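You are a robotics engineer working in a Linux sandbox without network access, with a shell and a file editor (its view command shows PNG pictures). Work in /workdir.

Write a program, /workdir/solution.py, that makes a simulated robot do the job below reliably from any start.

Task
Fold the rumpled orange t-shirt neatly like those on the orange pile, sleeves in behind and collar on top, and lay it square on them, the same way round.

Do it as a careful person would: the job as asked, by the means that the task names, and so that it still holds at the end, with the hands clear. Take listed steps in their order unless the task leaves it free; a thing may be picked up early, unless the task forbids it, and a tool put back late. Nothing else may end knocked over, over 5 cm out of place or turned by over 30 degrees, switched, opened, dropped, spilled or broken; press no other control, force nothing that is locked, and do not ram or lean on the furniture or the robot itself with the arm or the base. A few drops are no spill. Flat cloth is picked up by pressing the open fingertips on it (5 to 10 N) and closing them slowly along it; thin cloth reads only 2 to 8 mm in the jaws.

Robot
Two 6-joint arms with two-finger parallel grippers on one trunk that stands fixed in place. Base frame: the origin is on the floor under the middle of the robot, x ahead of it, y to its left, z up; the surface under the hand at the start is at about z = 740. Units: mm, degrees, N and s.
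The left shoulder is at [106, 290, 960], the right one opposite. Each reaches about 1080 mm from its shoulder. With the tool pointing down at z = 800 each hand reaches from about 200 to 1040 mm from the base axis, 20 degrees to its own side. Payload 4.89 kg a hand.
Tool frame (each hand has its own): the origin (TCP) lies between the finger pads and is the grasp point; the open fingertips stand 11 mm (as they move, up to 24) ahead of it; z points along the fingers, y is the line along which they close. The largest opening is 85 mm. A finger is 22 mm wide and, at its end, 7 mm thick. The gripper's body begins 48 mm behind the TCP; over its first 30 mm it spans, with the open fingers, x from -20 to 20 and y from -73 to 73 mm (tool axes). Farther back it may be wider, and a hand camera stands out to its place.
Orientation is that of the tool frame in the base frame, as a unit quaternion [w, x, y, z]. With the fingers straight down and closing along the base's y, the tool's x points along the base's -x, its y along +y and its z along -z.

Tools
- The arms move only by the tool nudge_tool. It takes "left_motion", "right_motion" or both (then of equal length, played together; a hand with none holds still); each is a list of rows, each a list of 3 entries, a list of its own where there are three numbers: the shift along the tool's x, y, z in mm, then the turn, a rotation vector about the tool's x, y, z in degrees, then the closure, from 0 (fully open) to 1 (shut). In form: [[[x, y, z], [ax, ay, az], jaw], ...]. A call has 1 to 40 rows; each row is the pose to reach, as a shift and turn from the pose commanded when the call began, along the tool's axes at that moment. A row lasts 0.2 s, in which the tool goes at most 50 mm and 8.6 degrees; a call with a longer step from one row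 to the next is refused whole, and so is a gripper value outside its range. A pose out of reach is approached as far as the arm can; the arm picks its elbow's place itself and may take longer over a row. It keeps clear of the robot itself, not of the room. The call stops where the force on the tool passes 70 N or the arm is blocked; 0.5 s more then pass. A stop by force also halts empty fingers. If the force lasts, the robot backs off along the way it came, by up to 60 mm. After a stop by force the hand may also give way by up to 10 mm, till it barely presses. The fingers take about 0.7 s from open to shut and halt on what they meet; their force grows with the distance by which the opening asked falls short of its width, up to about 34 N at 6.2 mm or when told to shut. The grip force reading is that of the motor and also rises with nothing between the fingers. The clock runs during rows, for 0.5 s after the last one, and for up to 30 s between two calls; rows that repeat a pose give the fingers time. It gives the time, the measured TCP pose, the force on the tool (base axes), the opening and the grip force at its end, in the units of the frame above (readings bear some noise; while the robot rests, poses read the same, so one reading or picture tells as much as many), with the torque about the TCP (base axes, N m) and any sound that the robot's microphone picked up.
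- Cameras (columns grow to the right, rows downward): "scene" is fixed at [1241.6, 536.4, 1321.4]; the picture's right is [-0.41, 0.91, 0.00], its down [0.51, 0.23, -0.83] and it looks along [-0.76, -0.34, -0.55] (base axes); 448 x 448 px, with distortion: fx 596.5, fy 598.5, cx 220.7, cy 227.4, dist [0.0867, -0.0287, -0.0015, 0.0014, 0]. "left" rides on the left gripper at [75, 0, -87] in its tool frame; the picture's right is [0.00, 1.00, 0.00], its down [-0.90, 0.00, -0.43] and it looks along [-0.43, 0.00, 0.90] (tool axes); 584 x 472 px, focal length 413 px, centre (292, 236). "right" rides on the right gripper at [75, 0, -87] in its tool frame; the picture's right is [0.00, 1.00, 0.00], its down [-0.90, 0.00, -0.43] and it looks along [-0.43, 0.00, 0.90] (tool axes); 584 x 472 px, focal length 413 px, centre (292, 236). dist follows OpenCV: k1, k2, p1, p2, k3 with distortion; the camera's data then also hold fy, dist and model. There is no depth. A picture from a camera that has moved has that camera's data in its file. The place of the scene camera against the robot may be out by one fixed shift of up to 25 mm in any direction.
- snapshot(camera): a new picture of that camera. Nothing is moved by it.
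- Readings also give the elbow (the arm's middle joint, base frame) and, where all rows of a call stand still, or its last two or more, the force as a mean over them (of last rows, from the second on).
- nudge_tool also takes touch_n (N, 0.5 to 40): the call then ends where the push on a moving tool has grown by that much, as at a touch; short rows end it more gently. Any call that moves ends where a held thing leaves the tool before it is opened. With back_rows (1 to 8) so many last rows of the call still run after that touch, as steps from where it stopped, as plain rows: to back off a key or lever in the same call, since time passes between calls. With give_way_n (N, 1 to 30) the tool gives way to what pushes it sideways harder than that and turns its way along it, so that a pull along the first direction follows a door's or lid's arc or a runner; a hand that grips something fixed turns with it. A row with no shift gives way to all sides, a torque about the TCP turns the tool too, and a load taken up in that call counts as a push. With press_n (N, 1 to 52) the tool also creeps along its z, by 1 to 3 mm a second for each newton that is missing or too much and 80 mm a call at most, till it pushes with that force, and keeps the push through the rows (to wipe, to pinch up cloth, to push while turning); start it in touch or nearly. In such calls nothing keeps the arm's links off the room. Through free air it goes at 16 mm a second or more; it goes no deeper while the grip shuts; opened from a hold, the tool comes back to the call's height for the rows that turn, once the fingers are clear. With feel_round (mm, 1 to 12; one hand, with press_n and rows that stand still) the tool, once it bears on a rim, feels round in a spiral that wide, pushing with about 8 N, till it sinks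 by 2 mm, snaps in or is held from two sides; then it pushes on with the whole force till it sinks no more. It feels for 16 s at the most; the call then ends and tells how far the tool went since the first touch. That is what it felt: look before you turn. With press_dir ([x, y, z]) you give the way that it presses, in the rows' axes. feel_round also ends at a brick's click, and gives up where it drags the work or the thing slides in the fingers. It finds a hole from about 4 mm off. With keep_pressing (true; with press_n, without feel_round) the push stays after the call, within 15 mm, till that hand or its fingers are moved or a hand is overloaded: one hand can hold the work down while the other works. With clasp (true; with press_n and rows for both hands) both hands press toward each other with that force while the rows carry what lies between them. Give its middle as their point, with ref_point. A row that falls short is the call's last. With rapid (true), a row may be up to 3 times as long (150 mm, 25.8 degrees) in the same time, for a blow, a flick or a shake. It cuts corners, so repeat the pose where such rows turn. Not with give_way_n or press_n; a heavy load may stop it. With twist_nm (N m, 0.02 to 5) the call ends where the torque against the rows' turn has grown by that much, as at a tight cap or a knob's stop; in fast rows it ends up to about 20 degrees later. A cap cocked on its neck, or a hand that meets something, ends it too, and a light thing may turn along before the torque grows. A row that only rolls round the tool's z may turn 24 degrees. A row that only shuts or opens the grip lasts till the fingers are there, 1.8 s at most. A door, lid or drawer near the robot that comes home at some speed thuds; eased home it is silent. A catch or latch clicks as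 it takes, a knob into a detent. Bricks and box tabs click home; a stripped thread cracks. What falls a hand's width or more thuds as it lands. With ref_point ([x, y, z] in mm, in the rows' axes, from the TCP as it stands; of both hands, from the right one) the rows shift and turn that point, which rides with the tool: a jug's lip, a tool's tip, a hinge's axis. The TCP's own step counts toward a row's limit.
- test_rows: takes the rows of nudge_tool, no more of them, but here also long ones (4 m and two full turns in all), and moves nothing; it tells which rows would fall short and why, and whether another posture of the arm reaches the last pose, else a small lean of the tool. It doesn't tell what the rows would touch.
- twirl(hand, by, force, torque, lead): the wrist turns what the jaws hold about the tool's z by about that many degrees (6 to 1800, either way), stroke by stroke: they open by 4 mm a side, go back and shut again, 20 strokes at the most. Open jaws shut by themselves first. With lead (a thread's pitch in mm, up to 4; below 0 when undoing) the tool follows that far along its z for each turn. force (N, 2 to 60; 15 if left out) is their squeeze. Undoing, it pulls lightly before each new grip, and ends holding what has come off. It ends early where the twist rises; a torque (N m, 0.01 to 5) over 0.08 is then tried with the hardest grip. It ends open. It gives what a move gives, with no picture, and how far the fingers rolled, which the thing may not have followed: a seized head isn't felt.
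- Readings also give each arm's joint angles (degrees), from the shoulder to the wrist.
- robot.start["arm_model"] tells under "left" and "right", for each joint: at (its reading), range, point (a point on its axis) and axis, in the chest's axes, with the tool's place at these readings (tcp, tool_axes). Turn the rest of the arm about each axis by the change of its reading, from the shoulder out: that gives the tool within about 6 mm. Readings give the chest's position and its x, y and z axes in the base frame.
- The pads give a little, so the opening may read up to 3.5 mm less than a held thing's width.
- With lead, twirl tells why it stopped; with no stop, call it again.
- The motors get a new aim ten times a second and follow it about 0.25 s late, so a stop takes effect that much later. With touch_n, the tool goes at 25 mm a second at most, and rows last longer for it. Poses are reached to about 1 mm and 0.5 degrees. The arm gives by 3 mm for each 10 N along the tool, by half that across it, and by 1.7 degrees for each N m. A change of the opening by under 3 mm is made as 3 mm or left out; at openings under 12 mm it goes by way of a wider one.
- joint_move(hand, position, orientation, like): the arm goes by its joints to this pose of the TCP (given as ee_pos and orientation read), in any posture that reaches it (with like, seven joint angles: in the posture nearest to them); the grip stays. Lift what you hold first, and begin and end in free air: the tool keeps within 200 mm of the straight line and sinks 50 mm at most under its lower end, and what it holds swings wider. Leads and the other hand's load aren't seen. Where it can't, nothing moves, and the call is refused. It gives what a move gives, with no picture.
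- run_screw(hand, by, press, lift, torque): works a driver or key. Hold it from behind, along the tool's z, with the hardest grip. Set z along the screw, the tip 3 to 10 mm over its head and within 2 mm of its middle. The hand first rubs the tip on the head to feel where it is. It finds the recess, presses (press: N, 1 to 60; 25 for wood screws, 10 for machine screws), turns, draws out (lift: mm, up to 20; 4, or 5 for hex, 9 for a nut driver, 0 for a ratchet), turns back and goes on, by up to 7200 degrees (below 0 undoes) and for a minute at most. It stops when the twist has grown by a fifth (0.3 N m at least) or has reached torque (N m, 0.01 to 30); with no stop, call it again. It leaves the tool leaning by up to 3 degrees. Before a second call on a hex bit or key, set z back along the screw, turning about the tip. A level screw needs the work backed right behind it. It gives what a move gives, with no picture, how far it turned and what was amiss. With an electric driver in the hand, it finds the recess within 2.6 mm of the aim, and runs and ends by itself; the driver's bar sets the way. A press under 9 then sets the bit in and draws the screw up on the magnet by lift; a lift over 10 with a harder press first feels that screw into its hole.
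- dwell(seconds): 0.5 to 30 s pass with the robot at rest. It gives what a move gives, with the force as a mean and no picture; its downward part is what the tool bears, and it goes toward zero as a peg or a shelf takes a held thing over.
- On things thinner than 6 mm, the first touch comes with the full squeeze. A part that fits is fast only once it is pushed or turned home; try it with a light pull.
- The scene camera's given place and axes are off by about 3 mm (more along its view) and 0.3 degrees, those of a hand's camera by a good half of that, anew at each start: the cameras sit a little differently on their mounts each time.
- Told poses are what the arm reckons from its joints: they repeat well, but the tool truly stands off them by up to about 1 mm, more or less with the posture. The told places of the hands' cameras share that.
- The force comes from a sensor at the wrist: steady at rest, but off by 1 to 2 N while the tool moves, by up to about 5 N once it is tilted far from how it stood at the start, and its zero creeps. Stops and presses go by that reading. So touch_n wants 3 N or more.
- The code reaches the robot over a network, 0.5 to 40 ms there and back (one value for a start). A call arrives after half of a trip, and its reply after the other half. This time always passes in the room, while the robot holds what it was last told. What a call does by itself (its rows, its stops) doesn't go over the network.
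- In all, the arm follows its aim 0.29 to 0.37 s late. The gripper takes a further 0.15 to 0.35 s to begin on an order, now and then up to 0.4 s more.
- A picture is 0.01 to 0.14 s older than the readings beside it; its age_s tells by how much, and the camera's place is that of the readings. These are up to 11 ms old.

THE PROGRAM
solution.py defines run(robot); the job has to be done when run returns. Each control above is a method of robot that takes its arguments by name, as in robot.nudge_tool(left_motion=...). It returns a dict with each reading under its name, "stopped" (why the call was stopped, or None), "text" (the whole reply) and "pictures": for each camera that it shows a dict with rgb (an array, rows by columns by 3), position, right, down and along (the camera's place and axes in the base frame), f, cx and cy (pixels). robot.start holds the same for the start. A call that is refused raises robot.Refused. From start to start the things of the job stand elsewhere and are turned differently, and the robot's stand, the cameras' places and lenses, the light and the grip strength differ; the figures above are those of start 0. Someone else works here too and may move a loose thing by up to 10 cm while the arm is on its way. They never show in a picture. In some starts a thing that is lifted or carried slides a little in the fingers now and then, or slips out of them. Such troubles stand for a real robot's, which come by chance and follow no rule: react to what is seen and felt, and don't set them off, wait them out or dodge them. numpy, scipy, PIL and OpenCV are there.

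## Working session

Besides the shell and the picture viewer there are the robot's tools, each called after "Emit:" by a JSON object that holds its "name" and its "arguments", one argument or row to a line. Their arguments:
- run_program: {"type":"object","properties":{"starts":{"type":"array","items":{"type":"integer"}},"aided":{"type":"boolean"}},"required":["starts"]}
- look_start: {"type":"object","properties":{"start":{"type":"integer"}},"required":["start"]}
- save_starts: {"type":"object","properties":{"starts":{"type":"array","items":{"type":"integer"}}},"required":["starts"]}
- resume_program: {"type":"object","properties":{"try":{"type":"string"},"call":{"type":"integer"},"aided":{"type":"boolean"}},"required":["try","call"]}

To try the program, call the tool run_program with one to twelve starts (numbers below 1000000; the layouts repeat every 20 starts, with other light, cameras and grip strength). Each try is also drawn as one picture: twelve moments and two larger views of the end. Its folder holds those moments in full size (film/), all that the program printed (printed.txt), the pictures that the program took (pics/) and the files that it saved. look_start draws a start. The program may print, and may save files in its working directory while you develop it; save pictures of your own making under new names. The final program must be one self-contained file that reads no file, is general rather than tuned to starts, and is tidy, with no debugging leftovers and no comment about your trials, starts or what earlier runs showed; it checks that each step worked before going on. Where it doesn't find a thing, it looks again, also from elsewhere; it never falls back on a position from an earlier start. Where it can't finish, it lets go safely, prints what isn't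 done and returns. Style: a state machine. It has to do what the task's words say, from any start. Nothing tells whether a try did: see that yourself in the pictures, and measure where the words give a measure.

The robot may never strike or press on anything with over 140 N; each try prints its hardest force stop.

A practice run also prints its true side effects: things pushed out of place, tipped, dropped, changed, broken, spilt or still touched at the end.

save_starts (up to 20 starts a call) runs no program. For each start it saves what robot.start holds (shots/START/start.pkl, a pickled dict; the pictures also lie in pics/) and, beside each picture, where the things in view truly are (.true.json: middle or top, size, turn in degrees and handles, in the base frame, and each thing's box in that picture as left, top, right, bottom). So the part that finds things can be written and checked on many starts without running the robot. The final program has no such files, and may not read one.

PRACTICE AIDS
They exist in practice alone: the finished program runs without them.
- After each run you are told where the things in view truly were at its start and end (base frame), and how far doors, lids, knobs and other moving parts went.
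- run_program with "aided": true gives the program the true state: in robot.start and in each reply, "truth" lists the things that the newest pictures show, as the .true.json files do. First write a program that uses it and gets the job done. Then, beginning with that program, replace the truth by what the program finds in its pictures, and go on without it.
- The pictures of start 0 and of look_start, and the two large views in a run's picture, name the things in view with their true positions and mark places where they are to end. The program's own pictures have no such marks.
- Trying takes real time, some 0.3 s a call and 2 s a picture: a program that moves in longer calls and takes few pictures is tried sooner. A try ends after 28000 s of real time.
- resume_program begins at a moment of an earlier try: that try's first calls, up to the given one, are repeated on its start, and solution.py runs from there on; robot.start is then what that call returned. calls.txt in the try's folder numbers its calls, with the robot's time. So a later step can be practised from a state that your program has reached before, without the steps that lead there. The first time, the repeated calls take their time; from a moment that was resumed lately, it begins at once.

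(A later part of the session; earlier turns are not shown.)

```bash
cd /workdir; wc -l solution.py; cat src/d_job.py
```

```text
1272 solution.py


# ---------------------------------------------------------------------------------------------- finding room

class Laying:
    """One way of letting the shirt down, in a frame of its own.

    The hands pass the (offset from `ends` along `across`, height) pairs of `path`, and draw off by `away`.
    The shirt then covers `shape`, of which `corners` must be on the table, and is next pinched at `then`.
    `upright` weighs how much it matters that the hands can point straight down there.
    """

    def __init__(self, headings, ends, across, path, corners, shape, then, upright=1, away=0):
        self.headings, self.across, self.path, self.away = headings, np.array(across), path, away
        self.ends = {hand: np.array(end, float) for hand, end in ends.items()}
        self.corners = np.array(corners, float)
        rim = outline([*shape, shape[0]], step=70)[0]
        self.shape = np.vstack([rim, (rim[::3] + rim.mean(0)) / 2])
        self.reach = {hand: [(*then[hand], 0, upright)] if hand in then else [] for hand in {*ends, *then}}
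        for hand, end in self.ends.items():
            self.reach[hand] += [(*(end + offset * self.across), height, 1) for offset, height in path]

    def waypoints(self, frame, hand):
        return [to(frame(self.ends[hand] + offset * self.across), TABLE_Z + height) for offset, height in self.path]

    def bar_poses(self, frame):
        left, right = self.ends["left"], self.ends["right"]
        middle, angle = (left + right) / 2, bearing(frame(left) - frame(right))
        return [(frame(middle + offset * self.across), angle, TABLE_Z + height) for offset, height in self.path]


# Where the hands pinch the shirt, in its own coordinates.
SEAM_HOLD = {"left": (15, 222), "right": (568, 229)}
WAIST_HOLD = {"left": (FOLD_U, 218), "right": (FOLD_U, -218)}
SIDE_HOLD = {"left": (FOLD_U + 5, 136), "right": (604, 135)}
# Where the fingers come down on the folded shirt and where they stroke to, about the pile's middle.
PATS = [((-128, -70), (-140, -86)), ((-158, -80), (-160, -84)), ((-30, -75), (-30, -78)),
        ((-132, 85), (-132, 88)), ((-10, 85), (-10, 88)), ((92, 88), (100, 100))]
# Where one finger holds it while the other irons its corner outward.
IRONING = [(-72, -90), (-90, -112)]

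STRIP = [(-40, -140), (-40, 140), (540, 140), (540, -140)]
UPPER_PART = [(400, 260), (525, 345), (690, 90), (690, -90), (525, -345), (400, -260)]
DROPPING = {hand: Laying([90 * SIDE[hand]], {hand: (0, 0)}, (1, 0), [(60, 720), (420, 40)],
                         corners=STRIP, shape=STRIP, then={"left": (0, 0)}) for hand in HANDS}
TRAILING = Laying([90], {"left": (0, 0)}, (1, 0), [(20, 790), (200, 660), (710, 136), (770, 120)],
                  corners=STRIP, shape=STRIP, then={"right": (40, -50)})
SPREADING = {overhang: Laying(range(-15, 16, 5), {"left": (0, 360), "right": (0, -360)}, (1, 0),
                              [(460, 506), (460, 426), (280, 196), (100, 46), (0, 12)],
                              corners=[(0, 360), (470, 90), (400, -230), (120 if overhang else 10, -370)],
                              shape=[(0, 360), (470, 90), (400, -230), (250, -370), (0, -370)],
                              then={"left": (-15, 340), "right": (410, -5)}) for overhang in (True, False)}
FLATTENING = {side: Laying(range(-90, -64, 5), {"left": (15, 0), "right": (568, 0)}, (0, side),
                           [(-253, 640), (-273, 540), (127, 100), (227, 12)],
                           corners=[(0, -237), (0, 237), (620, 237), (620, -200)],
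                           shape=[(0, -237), (0, 237), *UPPER_PART], then=WAIST_HOLD) for side in (1, -1)}
HALVING = Laying((-65, -70, -75, -80), WAIST_HOLD, (1, 0),
                 [(440, 430), (450, 355), (380, 305), (160, 80), (90, 30), (0, 14)],
                 corners=[(FOLD_U, -150), (FOLD_U, 237), (690, 237), (690, -200)],
                 shape=[(FOLD_U, -237), (FOLD_U, 237), *UPPER_PART],
                 then={"left": SIDE_HOLD["left"], "right": np.add(SIDE_HOLD["right"], (0, 20))}, upright=10, away=-20)
STACKING = Laying([0], {"left": (-166, 0), "right": (110, 0)}, (0, 1),
                  [(offset, PILE_Z - TABLE_Z + height) for offset, height in
                   [(70, 530), (65, 480), (-143, 284), (-85, 252), (53, 117), (112, 15)]],
                  corners=CORNERS * (PILE_HALF - 20), shape=CORNERS * PILE_HALF, then={}, away=20)


class Bench:
    """The table top and the pile on it. Weighs places by what hangs over, lies near the pile or is hard to reach."""

    DEPTH = 850
    NEAREST_X = 335
    OUT_OF_REACH = 2500
    SLIDING = 600

    def __init__(self, edges, pile):
        self.near, self.left, self.right = edges
        self.pile = pile

    @classmethod
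    def strain(cls, hand, xy, height=0):
        z = np.broadcast_to(TABLE_Z + height, xy.shape[:-1])
        _, tilt, spare = posture(hand, np.concatenate([xy, z[..., None]], -1))
        return (3 * np.maximum(0, 40 - spare) ** 2 + 10 * np.maximum(0, cls.NEAREST_X - xy[..., 0]) ** 2
                + (height < 30) * (12 * tilt + 0.3 * tilt ** 2))

    def within_reach(self, hand, spot):
        return spot[0] > self.near + 4 and self.strain(hand, spot) < self.OUT_OF_REACH

    def cost(self, laying, origins, heading, pile=None):
        def placed(points):
            return origins[:, None] + Frame.at((0, 0), heading)(points)

        x, y = np.moveaxis(placed(laying.corners), -1, 0)
        room = np.min([x - self.near, self.near + self.DEPTH - x, self.left - y, y - self.right], 0).min(1)
        cost = np.maximum(0, 20 - room) ** 2 + 0.3 * np.maximum(0, 80 - room)
        if pile is not None:
            gap = (np.abs(pile.local(placed(laying.shape))) - PILE_HALF).max(-1).min(1)
            cost += np.maximum(0, 50 - gap) ** 2 + 0.5 * np.maximum(0, 110 - gap)
        for hand, points in laying.reach.items():
            points = np.array(points)
            cost += self.strain(hand, placed(points[:, :2]), points[:, 2]) @ points[:, 3]
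            cost += 0.05 * np.linalg.norm(placed(points[:1, :2])[:, 0] - FOOT[:2] * [1, SIDE[hand]], axis=1)
        return cost

    @staticmethod
    def crowding(laying, frame):
        """What it costs to keep the arms apart along a laying."""
        if len(laying.ends) < 2:
            return 0
        cost = 0
        for offset, height in [*laying.path, np.add(laying.path[-1], (laying.away, Arms.DRAW_UP))]:
            spots = {hand: frame(end + offset * laying.across) for hand, end in laying.ends.items()}
            gaps, overstretch = try_leans({hand: np.r_[spots[hand], TABLE_Z + height, np.zeros(4)] for hand in HANDS})
            leaning = (0.01 if height > 160 else 0.5) * (LEAN_OPTIONS ** 2).sum(1)
            cost += (3 * np.maximum(0, 26 - gaps) ** 2 + 100 * overstretch + leaning).min()
        return cost

    def cheapest(self, laying, frames, costs):
        """The best of some frames for a laying, crowding included, and its cost."""
        best, tried = (None, np.inf), []
        for index in np.argsort(costs):
            if costs[index] > best[1] or len(tried) > 25:
                break
            frame = frames(index)
            if all(frame.heading != old.heading or np.linalg.norm(frame.origin - old.origin) > 30 for old in tried):
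                tried.append(frame)
                best = min(best, (frame, costs[index] + self.crowding(laying, frame)), key=lambda option: option[1])
        return best

    def place(self, laying, pile=None):
        """The best frame for a laying beside the pile, and its cost."""
        origins = np.mgrid[250:900:12, self.right:self.left + 400:12].reshape(2, -1).T
        costs = np.concatenate([self.cost(laying, origins, heading, pile or self.pile) for heading in laying.headings])
        count = len(origins)
        return self.cheapest(laying, lambda i: Frame.at(origins[i % count], laying.headings[i // count]), costs)

    def pile_within_reach(self):
        """Where the pile is to stand for both hands to reach over it; the pile itself if it need not be slid."""
        slides = [(length, turn) for length in range(60, 500, 20) for turn in range(-20, 21, 10)]
        piles = [self.pile]
        piles += [self.pile.shifted(length * toward(self.pile.heading + 90 + turn)) for length, turn in slides]
        costs = self.cost(STACKING, np.array([pile.origin for pile in piles]), self.pile.heading)
        costs[1:] += [self.SLIDING + length + 3 * abs(turn) for length, turn in slides]
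        return self.cheapest(STACKING, piles.__getitem__, costs)[0]

    def pile_out_of_the_way(self, home):
        """Where the pile is to stand to leave room for spreading the shirt; the pile itself if it need not be slid."""
        def cost(pile):
            slide = np.linalg.norm(pile.origin - self.pile.origin)
            stacking = self.cost(STACKING, pile.origin[None], pile.heading)[0]
            if pile in (self.pile, home):  # from there it can be slid into reach later
                stacking = min(stacking, self.SLIDING)
            return self.place(SPREADING[True], pile)[1] + stacking + slide + self.SLIDING * (slide > 0)

        aside = [self.pile.shifted(-length * self.pile.axes[1]) for length in (150, 230, 310, 390)]
        return min([self.pile, home or self.pile, *aside], key=cost)


# ---------------------------------------------------------------------------------------------- the job

class Job:
    """The state machine. Each state does one step and returns the next state, or None when the job is done."""

    MOST_STEPS, MOST_SETBACKS = 140, 8
    PILE_SEEN = 0.72
    SHEAR = 22    # how far the fingers go before the pile follows them
    SOME_PRINT, WHOLE_PRINT = 100, 800

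    def __init__(self, robot):
        self.arms = Arms(robot)
        self.middle = (self.arms.xy("left")[1] + self.arms.xy("right")[1]) / 2
        self.bench = None
        self.home = None           # where the pile stood before it was slid
        self.focus = None          # where the shirt was last laid
        self.corner = None         # where a corner of it is known to lie
        self.shirt = None          # its pose, as last seen
        self.guessed = False       # whether that pose was a guess
        self.spots = None          # where each hand is to pinch it
        self.side = 1              # 1 if that pose has its left side at positive v, -1 if its right side
        self.smooth_enough = 0.87  # the share of its outline that must fit before a flat shirt is folded
        self.stacked = False       # whether it has been laid on the pile
        self.refolded = False      # whether it has been taken off again for a tucked corner
        self.pictures = []

    def run(self):
        state, setbacks = self.survey, 0
        try:
            for _ in range(self.MOST_STEPS):
                try:
                    state = state()
                except Trouble as trouble:
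                    print(f"{state.__name__}: {trouble}")
                    state, setbacks = self.recover, setbacks + 1
                    if setbacks > self.MOST_SETBACKS:
                        raise Impossible(trouble)
                if state is None:
                    print("The shirt lies folded on the pile.")
                    return
            raise Impossible("it did not come out neat in the tries allowed")
        except Impossible as reason:
            print(f"The shirt is not folded on the pile: {reason}.")
            self.give_up()

    # ------------------------------------------------------------------------------------------ looking

    def survey(self):
        """Photographs the whole table, and finds its edges, the shirt, and the pile unless the shirt hides it."""
        self.pictures = []
        for middle, shift in ((self.middle, 0), (self.middle - 200, 120), (self.middle + 200, 120)):
            for x, apart in ((400, 200), (660, 200), (660, 580), (400, 580)):
                spots = {hand: (x + shift, middle + SIDE[hand] * apart) for hand in HANDS}
                self.pictures += self.arms.photograph(spots)
            pile, quality = Chart(self.pictures, PILE_Z - 4).fit(PILE, 1e5)
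            if quality > self.PILE_SEEN:
                self.bench = Bench(Chart(self.pictures).table_edges(pile.origin), pile)
            if self.bench and Chart(self.pictures, pile=self.bench.pile).cloth.any():
                return self.judge
        if self.bench is None or self.focus is None:
            raise Impossible(f"the {'shirt' if self.bench else 'pile'} was not found")
        return self.fetch

    def look(self):
        """Photographs the shirt where it was laid, and the pile."""
        x, y = self.focus
        self.pictures = []
        for shift in (-190, 20):
            self.pictures += self.arms.photograph({hand: (x + shift, y + SIDE[hand] * 190) for hand in HANDS})
        return self.judge if self.find_pile(self.bench.pile) else self.survey

    def find_pile(self, expected, z=PILE_Z - 4, least=PILE_SEEN):
        """Measures the pile's pose near where it is expected. Tells whether it was there."""
        pictures = self.arms.photograph({"right": expected((-140, 0))})
        pile, quality = Chart(pictures, z).refine(PILE, Frame.at(expected.origin, expected.heading), 1e5)
        if quality > least:
            self.bench.pile = pile
        return quality > least

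    def judge(self):
        """Tells from the newest pictures how the shirt lies, and so what is to be done with it."""
        chart = Chart(self.pictures, pile=self.bench.pile)
        for shape, mirrors, least in ((HALVED, (1,), 0.8), (FLAT, (1,), 0.7), (SPREAD, (1, -1), 0.66)):
            pose, quality = chart.fit(shape, 400, mirrors)
            if quality > least:
                break
        else:  # go by a corner of the hem, unless that has just been done in vain
            pose = None if self.guessed else chart.diagonal()
        self.guessed = quality <= least
        if pose is None:
            return self.make_room

        ink, mark = chart.lettering(pose, np.array([PRINT_U, 0]), 70)
        face_up, even = ink > self.SOME_PRINT, ink > self.WHOLE_PRINT and abs(mark[1]) < 28
        if shape is HALVED:
            return self.stack if even and self.aim_at(SIDE_HOLD, pose, chart) else self.make_room
        seams = [pose]
        if shape is FLAT:
            edges = {hand: (FOLD_U, SIDE[hand] * (HALF_WIDTH + 20)) for hand in HANDS}
            if even and quality > self.smooth_enough and self.aim_at(edges, pose, chart, margin=20):
                return self.halve
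            # A shirt that lies face down is best lifted by the seam last held, an uneven one by the other.
            self.smooth_enough -= 0.015
            other_first = self.corner is not None and (pose.local(self.corner)[1] > 0) == face_up
            seams.insert(0 if other_first else 1, pose.mirrored())
        for seam in seams:
            hem = chart.corner(seam((0, HALF_WIDTH)), unit(seam((-4, 3)) - seam.origin))
            if hem is not None and self.aim_at({**SEAM_HOLD, "left": seam.local(hem)}, seam, chart):
                self.side = int(seam.mirror) * (1 if face_up else -1)
                return self.flatten
        self.corner = pose((0, HALF_WIDTH))
        return self.make_room

    def aim_at(self, hold, pose, chart, margin=7):
        """Notes where a hold lies, a margin or more inside the cloth. Tells whether both hands can get at it."""
        spots = {hand: chart.inside(pose(hold[hand]), pose((FOLD_U, 0)), margin) for hand in HANDS}
        self.shirt, self.spots = pose, spots
        if any(spot is None or not self.bench.within_reach(hand, spot) for hand, spot in spots.items()):
            return False
        gaps, overstretch = try_leans({hand: np.r_[spots[hand], TABLE_Z, 0, 0, 0, 0] for hand in HANDS})
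        return np.any((gaps > 10) & (overstretch == 0)) and abs(wrap(pose.heading + 70)) < 75

    def tips(self, hand):
        """The shirt's corners that a hand can pinch against the table, each as (spot, inward direction)."""
        return [tip for tip in Chart(self.pictures, TABLE_Z + 3, self.bench.pile).tips(self.bench.near + 6)
                if self.bench.within_reach(hand, tip[0])]

    def corner_tucked_in(self):
        """Tells whether the near right corner, where the thickest folds meet, has curled up and left the pile bare."""
        pile = self.bench.pile
        views = ((-185, -130), (-185, -50), (-115, -90))
        pictures = [self.arms.photograph({"right": pile(view)}, height=240)[0] for view in views]
        spots = np.stack(np.mgrid[-200:-80:1.5, -140:-50:1.5], -1)
        corner = (np.abs(spots - (-138, -95)) < (38, 25)).all(-1)
        heights = relief(pictures, pile(spots), PILE_Z + np.arange(-18, 76, 2))[corner] - PILE_Z
        bare, curled = np.mean(heights < 7), np.percentile(heights, 90) > 46
        return bare > (0.03 if curled else 0.09)

    def inspect(self):
        """Checks that the shirt lies square on the pile, print and collar up, with nothing sticking out."""
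        pile = self.bench.pile
        self.pictures = []
        for spot in ((-170, 120), (-170, -120), (60, -120), (60, 120)):
            self.pictures += self.arms.photograph({"right": pile(spot)})
        chart = Chart(self.pictures, PILE_Z + 10)
        cloth = pile.local(chart.shirt(chart.footprint))
        overhang = (np.abs(cloth) - PILE_HALF).max(initial=0)
        ink, mark = Chart(self.pictures, PILE_Z + 28).lettering(pile, np.zeros(2), 60)
        if overhang < 18 and ink > self.WHOLE_PRINT and np.abs(mark).max() < 30:
            return self.put_pile_back
        print("inspect: the shirt does not lie square on the pile")
        return self.fetch

    # ------------------------------------------------------------------------------------------ folding

    def take(self, ridge, opening, end, **wanted):
        """Pinches the shirt at the spots aimed at with both hands, which are then to turn to the bar pose `end`."""
        spots = self.spots
        centre = self.shirt(self.shirt.local(list(spots.values())).mean(0) * [1, 0])
        turn = wrap(end[1] - bearing(spots["left"] - spots["right"]))
        self.arms.pinch({hand: (spot, unit(centre - spot)) for hand, spot in spots.items()},
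                        self.shirt.heading + ridge, opening, turn, **wanted)

    def unfold(self):
        """Hangs the shirt from a corner, trails it on the table, takes its tail and spreads it along that diagonal."""
        arms = self.arms
        tips = self.tips("left")
        if not tips:
            return self.fetch
        if self.corner is not None:
            tips.sort(key=lambda tip: np.linalg.norm(tip[0] - self.corner))
        self.corner, self.guessed = None, False
        laying = SPREADING[self.focus is None]
        trail, spread = self.bench.place(TRAILING)[0], self.bench.place(laying)[0]
        arms.pinch({"left": tips[0]}, bearing(tips[0][1]), 30, full={"left": 2.8})
        hang, *down = TRAILING.waypoints(trail, "left")
        arms.go({"left": [to(z=TABLE_Z + 136), to(trail((80, 0)), TABLE_Z + 486), hang]}, 450, 1200, settle=2)
        arms.go({"left": down}, 400, 1200)

        for view in ((100, 60), (200, 140), (-20, -40)):
            tail = Chart(arms.photograph({"right": trail(view)}), pile=self.bench.pile).far_end(arms.xy("left"))
            if tail is not None:
                break
        else:
            raise Trouble("the shirt's tail was not seen")
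        arms.pinch({"right": (tail, trail.axes[0])}, trail.heading + 90, 40, full={"right": 2.2})

        hang, *down = laying.bar_poses(spread)
        bar = Bar(arms)
        bar.lift(hang, upright=0.35, speed=400)
        bar.pull_taut(hang, 800)
        bar.move(down, speed=350)
        self.corner = arms.xy("right")
        arms.release()
        self.focus = spread((230, 0))
        return self.look

    def flatten(self):
        """Lifts the shirt by one side seam and lays it flat, face up."""
        laying = FLATTENING[self.side]
        flat = self.bench.place(laying)[0]
        hang, *down = laying.bar_poses(flat)
        self.take(0, 32, hang)
        bar = Bar(self.arms, stretch=8)
        bar.lift(hang, speed=400, settle=1)
        bar.move(down, speed=350)
        self.corner = self.arms.xy("right")
        self.arms.release()
        self.focus = flat((FOLD_U, 0))
        return self.look

    def halve(self):
        """Lifts the shirt across its middle and lays it down with the hem behind the shoulders."""
        half = self.bench.place(HALVING, self.bench.pile_within_reach())[0]
        hang, *down = HALVING.bar_poses(half)
        self.take(90, 42, hang, full={"left": 2.8, "right": 2.8})
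        bar = Bar(self.arms, stretch=8)
        bar.lift(hang, speed=400, settle=2)
        bar.move(down, speed=300)
        self.arms.release(away=HALVING.away * half.axes[0])
        self.corner, self.focus = None, half((PRINT_U, 0))
        return self.look

    def stack(self):
        """Lifts the halved shirt along its left third and lets it down on the pile to and fro, sleeves underneath."""
        goal = self.bench.pile_within_reach()
        if goal is not self.bench.pile:
            self.drag_pile(goal)
            return self.look
        hang, *down = STACKING.bar_poses(goal)
        self.take(0, 60, hang, full={"left": 3.5, "right": 5.2})  # a wide pinch takes the hem underneath as well
        bar = Bar(self.arms, stretch=5)
        bar.lift(hang, upright=0.4, speed=350, push=700, settle=3)
        bar.move(down[:2], speed=220)
        bar.move(down[2:], speed=220)
        self.arms.release(away=STACKING.away * goal.axes[1])
        self.stacked, self.pictures = True, []
        return self.square_up

    def square_up(self):
        """Irons the thickest corner outward if it has rolled in, and folds the shirt once more if that doesn't help."""
        if self.corner_tucked_in():
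            pile = self.bench.pile
            for anchor in IRONING:
                self.arms.iron(pile(anchor), -pile.axes[0], PILE_Z + 10)
            if self.corner_tucked_in():
                print("square_up: a corner of the shirt stays tucked in")
                if not self.refolded:
                    self.refolded = True
                    return self.fetch
        return self.smooth

    def smooth(self):
        """Pats the folds down, and strokes the thickest corner outward."""
        arms, pile = self.arms, self.bench.pile
        above, pressed = PILE_Z + 70, PILE_Z + 15
        arms.travel({"left": arms.aside("left", pile.origin),
                     "right": to(pile(PATS[0][0]), above, yaw=pile.heading, opening=60)})
        for start, end in PATS:
            arms.go({"right": [to(z=above), to(pile(start))]})
            arms.go({"right": [to(z=pressed), to(pile(end))]}, speed=100, push=600, settle=1)
        return self.inspect

    # ------------------------------------------------------------------------------------------ moving the pile

    def make_room(self):
        """Slides the pile aside if it stands where the shirt has to be spread."""
        goal = self.bench.pile_out_of_the_way(self.home)
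        if goal is self.bench.pile:
            return self.unfold
        if not self.find_pile(self.bench.pile):  # the shirt lies on it
            return self.fetch
        self.drag_pile(goal)
        return self.survey

    def drag_pile(self, goal):
        """Slides the bare pile by pressing the fingertips on its top."""
        arms, pile = self.arms, self.bench.pile
        self.home = self.home or pile
        yaw = posture("right", [*pile.origin, PILE_Z])[0]
        arms.travel({"left": arms.aside("left", goal.origin),
                     "right": to(pile.origin, PILE_Z + 60, yaw=yaw, opening=WIDE_OPEN)})
        arms.go({"right": [to(z=PILE_Z - fingers_short(WIDE_OPEN))]}, speed=200, push=1200)
        end = goal.origin + self.SHEAR * unit(goal.origin - pile.origin)
        arms.go({"right": [to(end)]}, speed=90, push=120, press_n=10)
        self.bench.pile = goal

    def push_pile(self, axis, distance):
        """Slides the pile along one of its axes by pushing low on its side, so that the shirt on it is not touched."""
        arms, pile = self.arms, self.bench.pile
        way = np.sign(distance) * pile.axes[axis]
        contact = pile.origin - (PILE_HALF[axis] + 11) * way
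        end = contact + abs(distance) * way
        yaw = bearing(way) + 180 * (way @ toward(posture("right", [*contact, TABLE_Z])[0]) < 0)
        arms.travel({"left": arms.aside("left", np.maximum(contact, end)),
                     "right": to(contact - 45 * way, PILE_Z + 90, yaw=wrap(yaw), opening=70)})
        arms.go({"right": [to(z=TABLE_Z + 6 - fingers_short(70))]}, speed=200, push=1200)
        arms.go({"right": [to(contact), to(end)]}, speed=80, push=200)
        self.bench.pile = pile.shifted(end - contact)
        arms.go({"right": [to(end - 35 * way)]}, speed=150)

    def put_pile_back(self):
        """Pushes the pile back to where it stood, if it was slid."""
        if self.home is None:
            return None
        for _ in range(2):
            for axis in (1, 0):
                distance = self.bench.pile.local(self.home.origin)[axis]
                if abs(distance) > 15:
                    self.push_pile(axis, distance)
            self.find_pile(self.bench.pile, PILE_Z + 15, 0.4)
            if np.linalg.norm(self.bench.pile.origin - self.home.origin) < 28:
                return None
        print("The pile may not be quite back in its place.")
        return None

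    # ------------------------------------------------------------------------------------------ starting over

    def fetch(self):
        """Takes the shirt with the right hand from on or beyond the pile, to set it down where both hands reach it."""
        pile = self.bench.pile
        tips = self.tips("right")
        spot, z = (tips[0], TABLE_Z) if tips else ((pile((60, 60)), -pile.axes[1]), PILE_Z + 10)
        self.arms.pinch({"right": spot}, bearing(spot[1]), 40, z=z)
        self.stacked = False
        return self.recover

    def recover(self):
        """Sets down what is still held, and looks the table over again."""
        self.set_down()
        return self.inspect if self.stacked else self.survey

    def set_down(self):
        arms = self.arms
        arms.holding = {hand for hand in arms.holding if arms.width(hand) >= arms.EMPTY}
        if len(arms.holding) == 2:
            arms.release(hands=["right"])
        for hand in set(arms.holding):
            idle, = set(HANDS) - {hand}
            place = self.bench.place(DROPPING[hand])[0]
            hang, down = DROPPING[hand].waypoints(place, hand)
            rise = to(z=max(arms.state[hand][2], TABLE_Z + 300))
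            arms.go({hand: [rise, hang], idle: [rise, arms.aside(idle, place.origin)]}, 400, 1200, settle=2)
            arms.go({hand: [down]}, 350, 1200)
            arms.release()
            self.corner = place.origin

    def give_up(self):
        """Lets go of the shirt on the table, puts the pile back and lifts the hands clear."""
        arms = self.arms
        for step in (self.set_down, arms.release, self.put_pile_back,
                     lambda: arms.travel({hand: arms.aside(hand, (0, 0)) for hand in HANDS})):
            try:
                step()
            except Trouble as trouble:
                print(f"while clearing up: {trouble}")


def run(robot):
    Job(robot).run()
```

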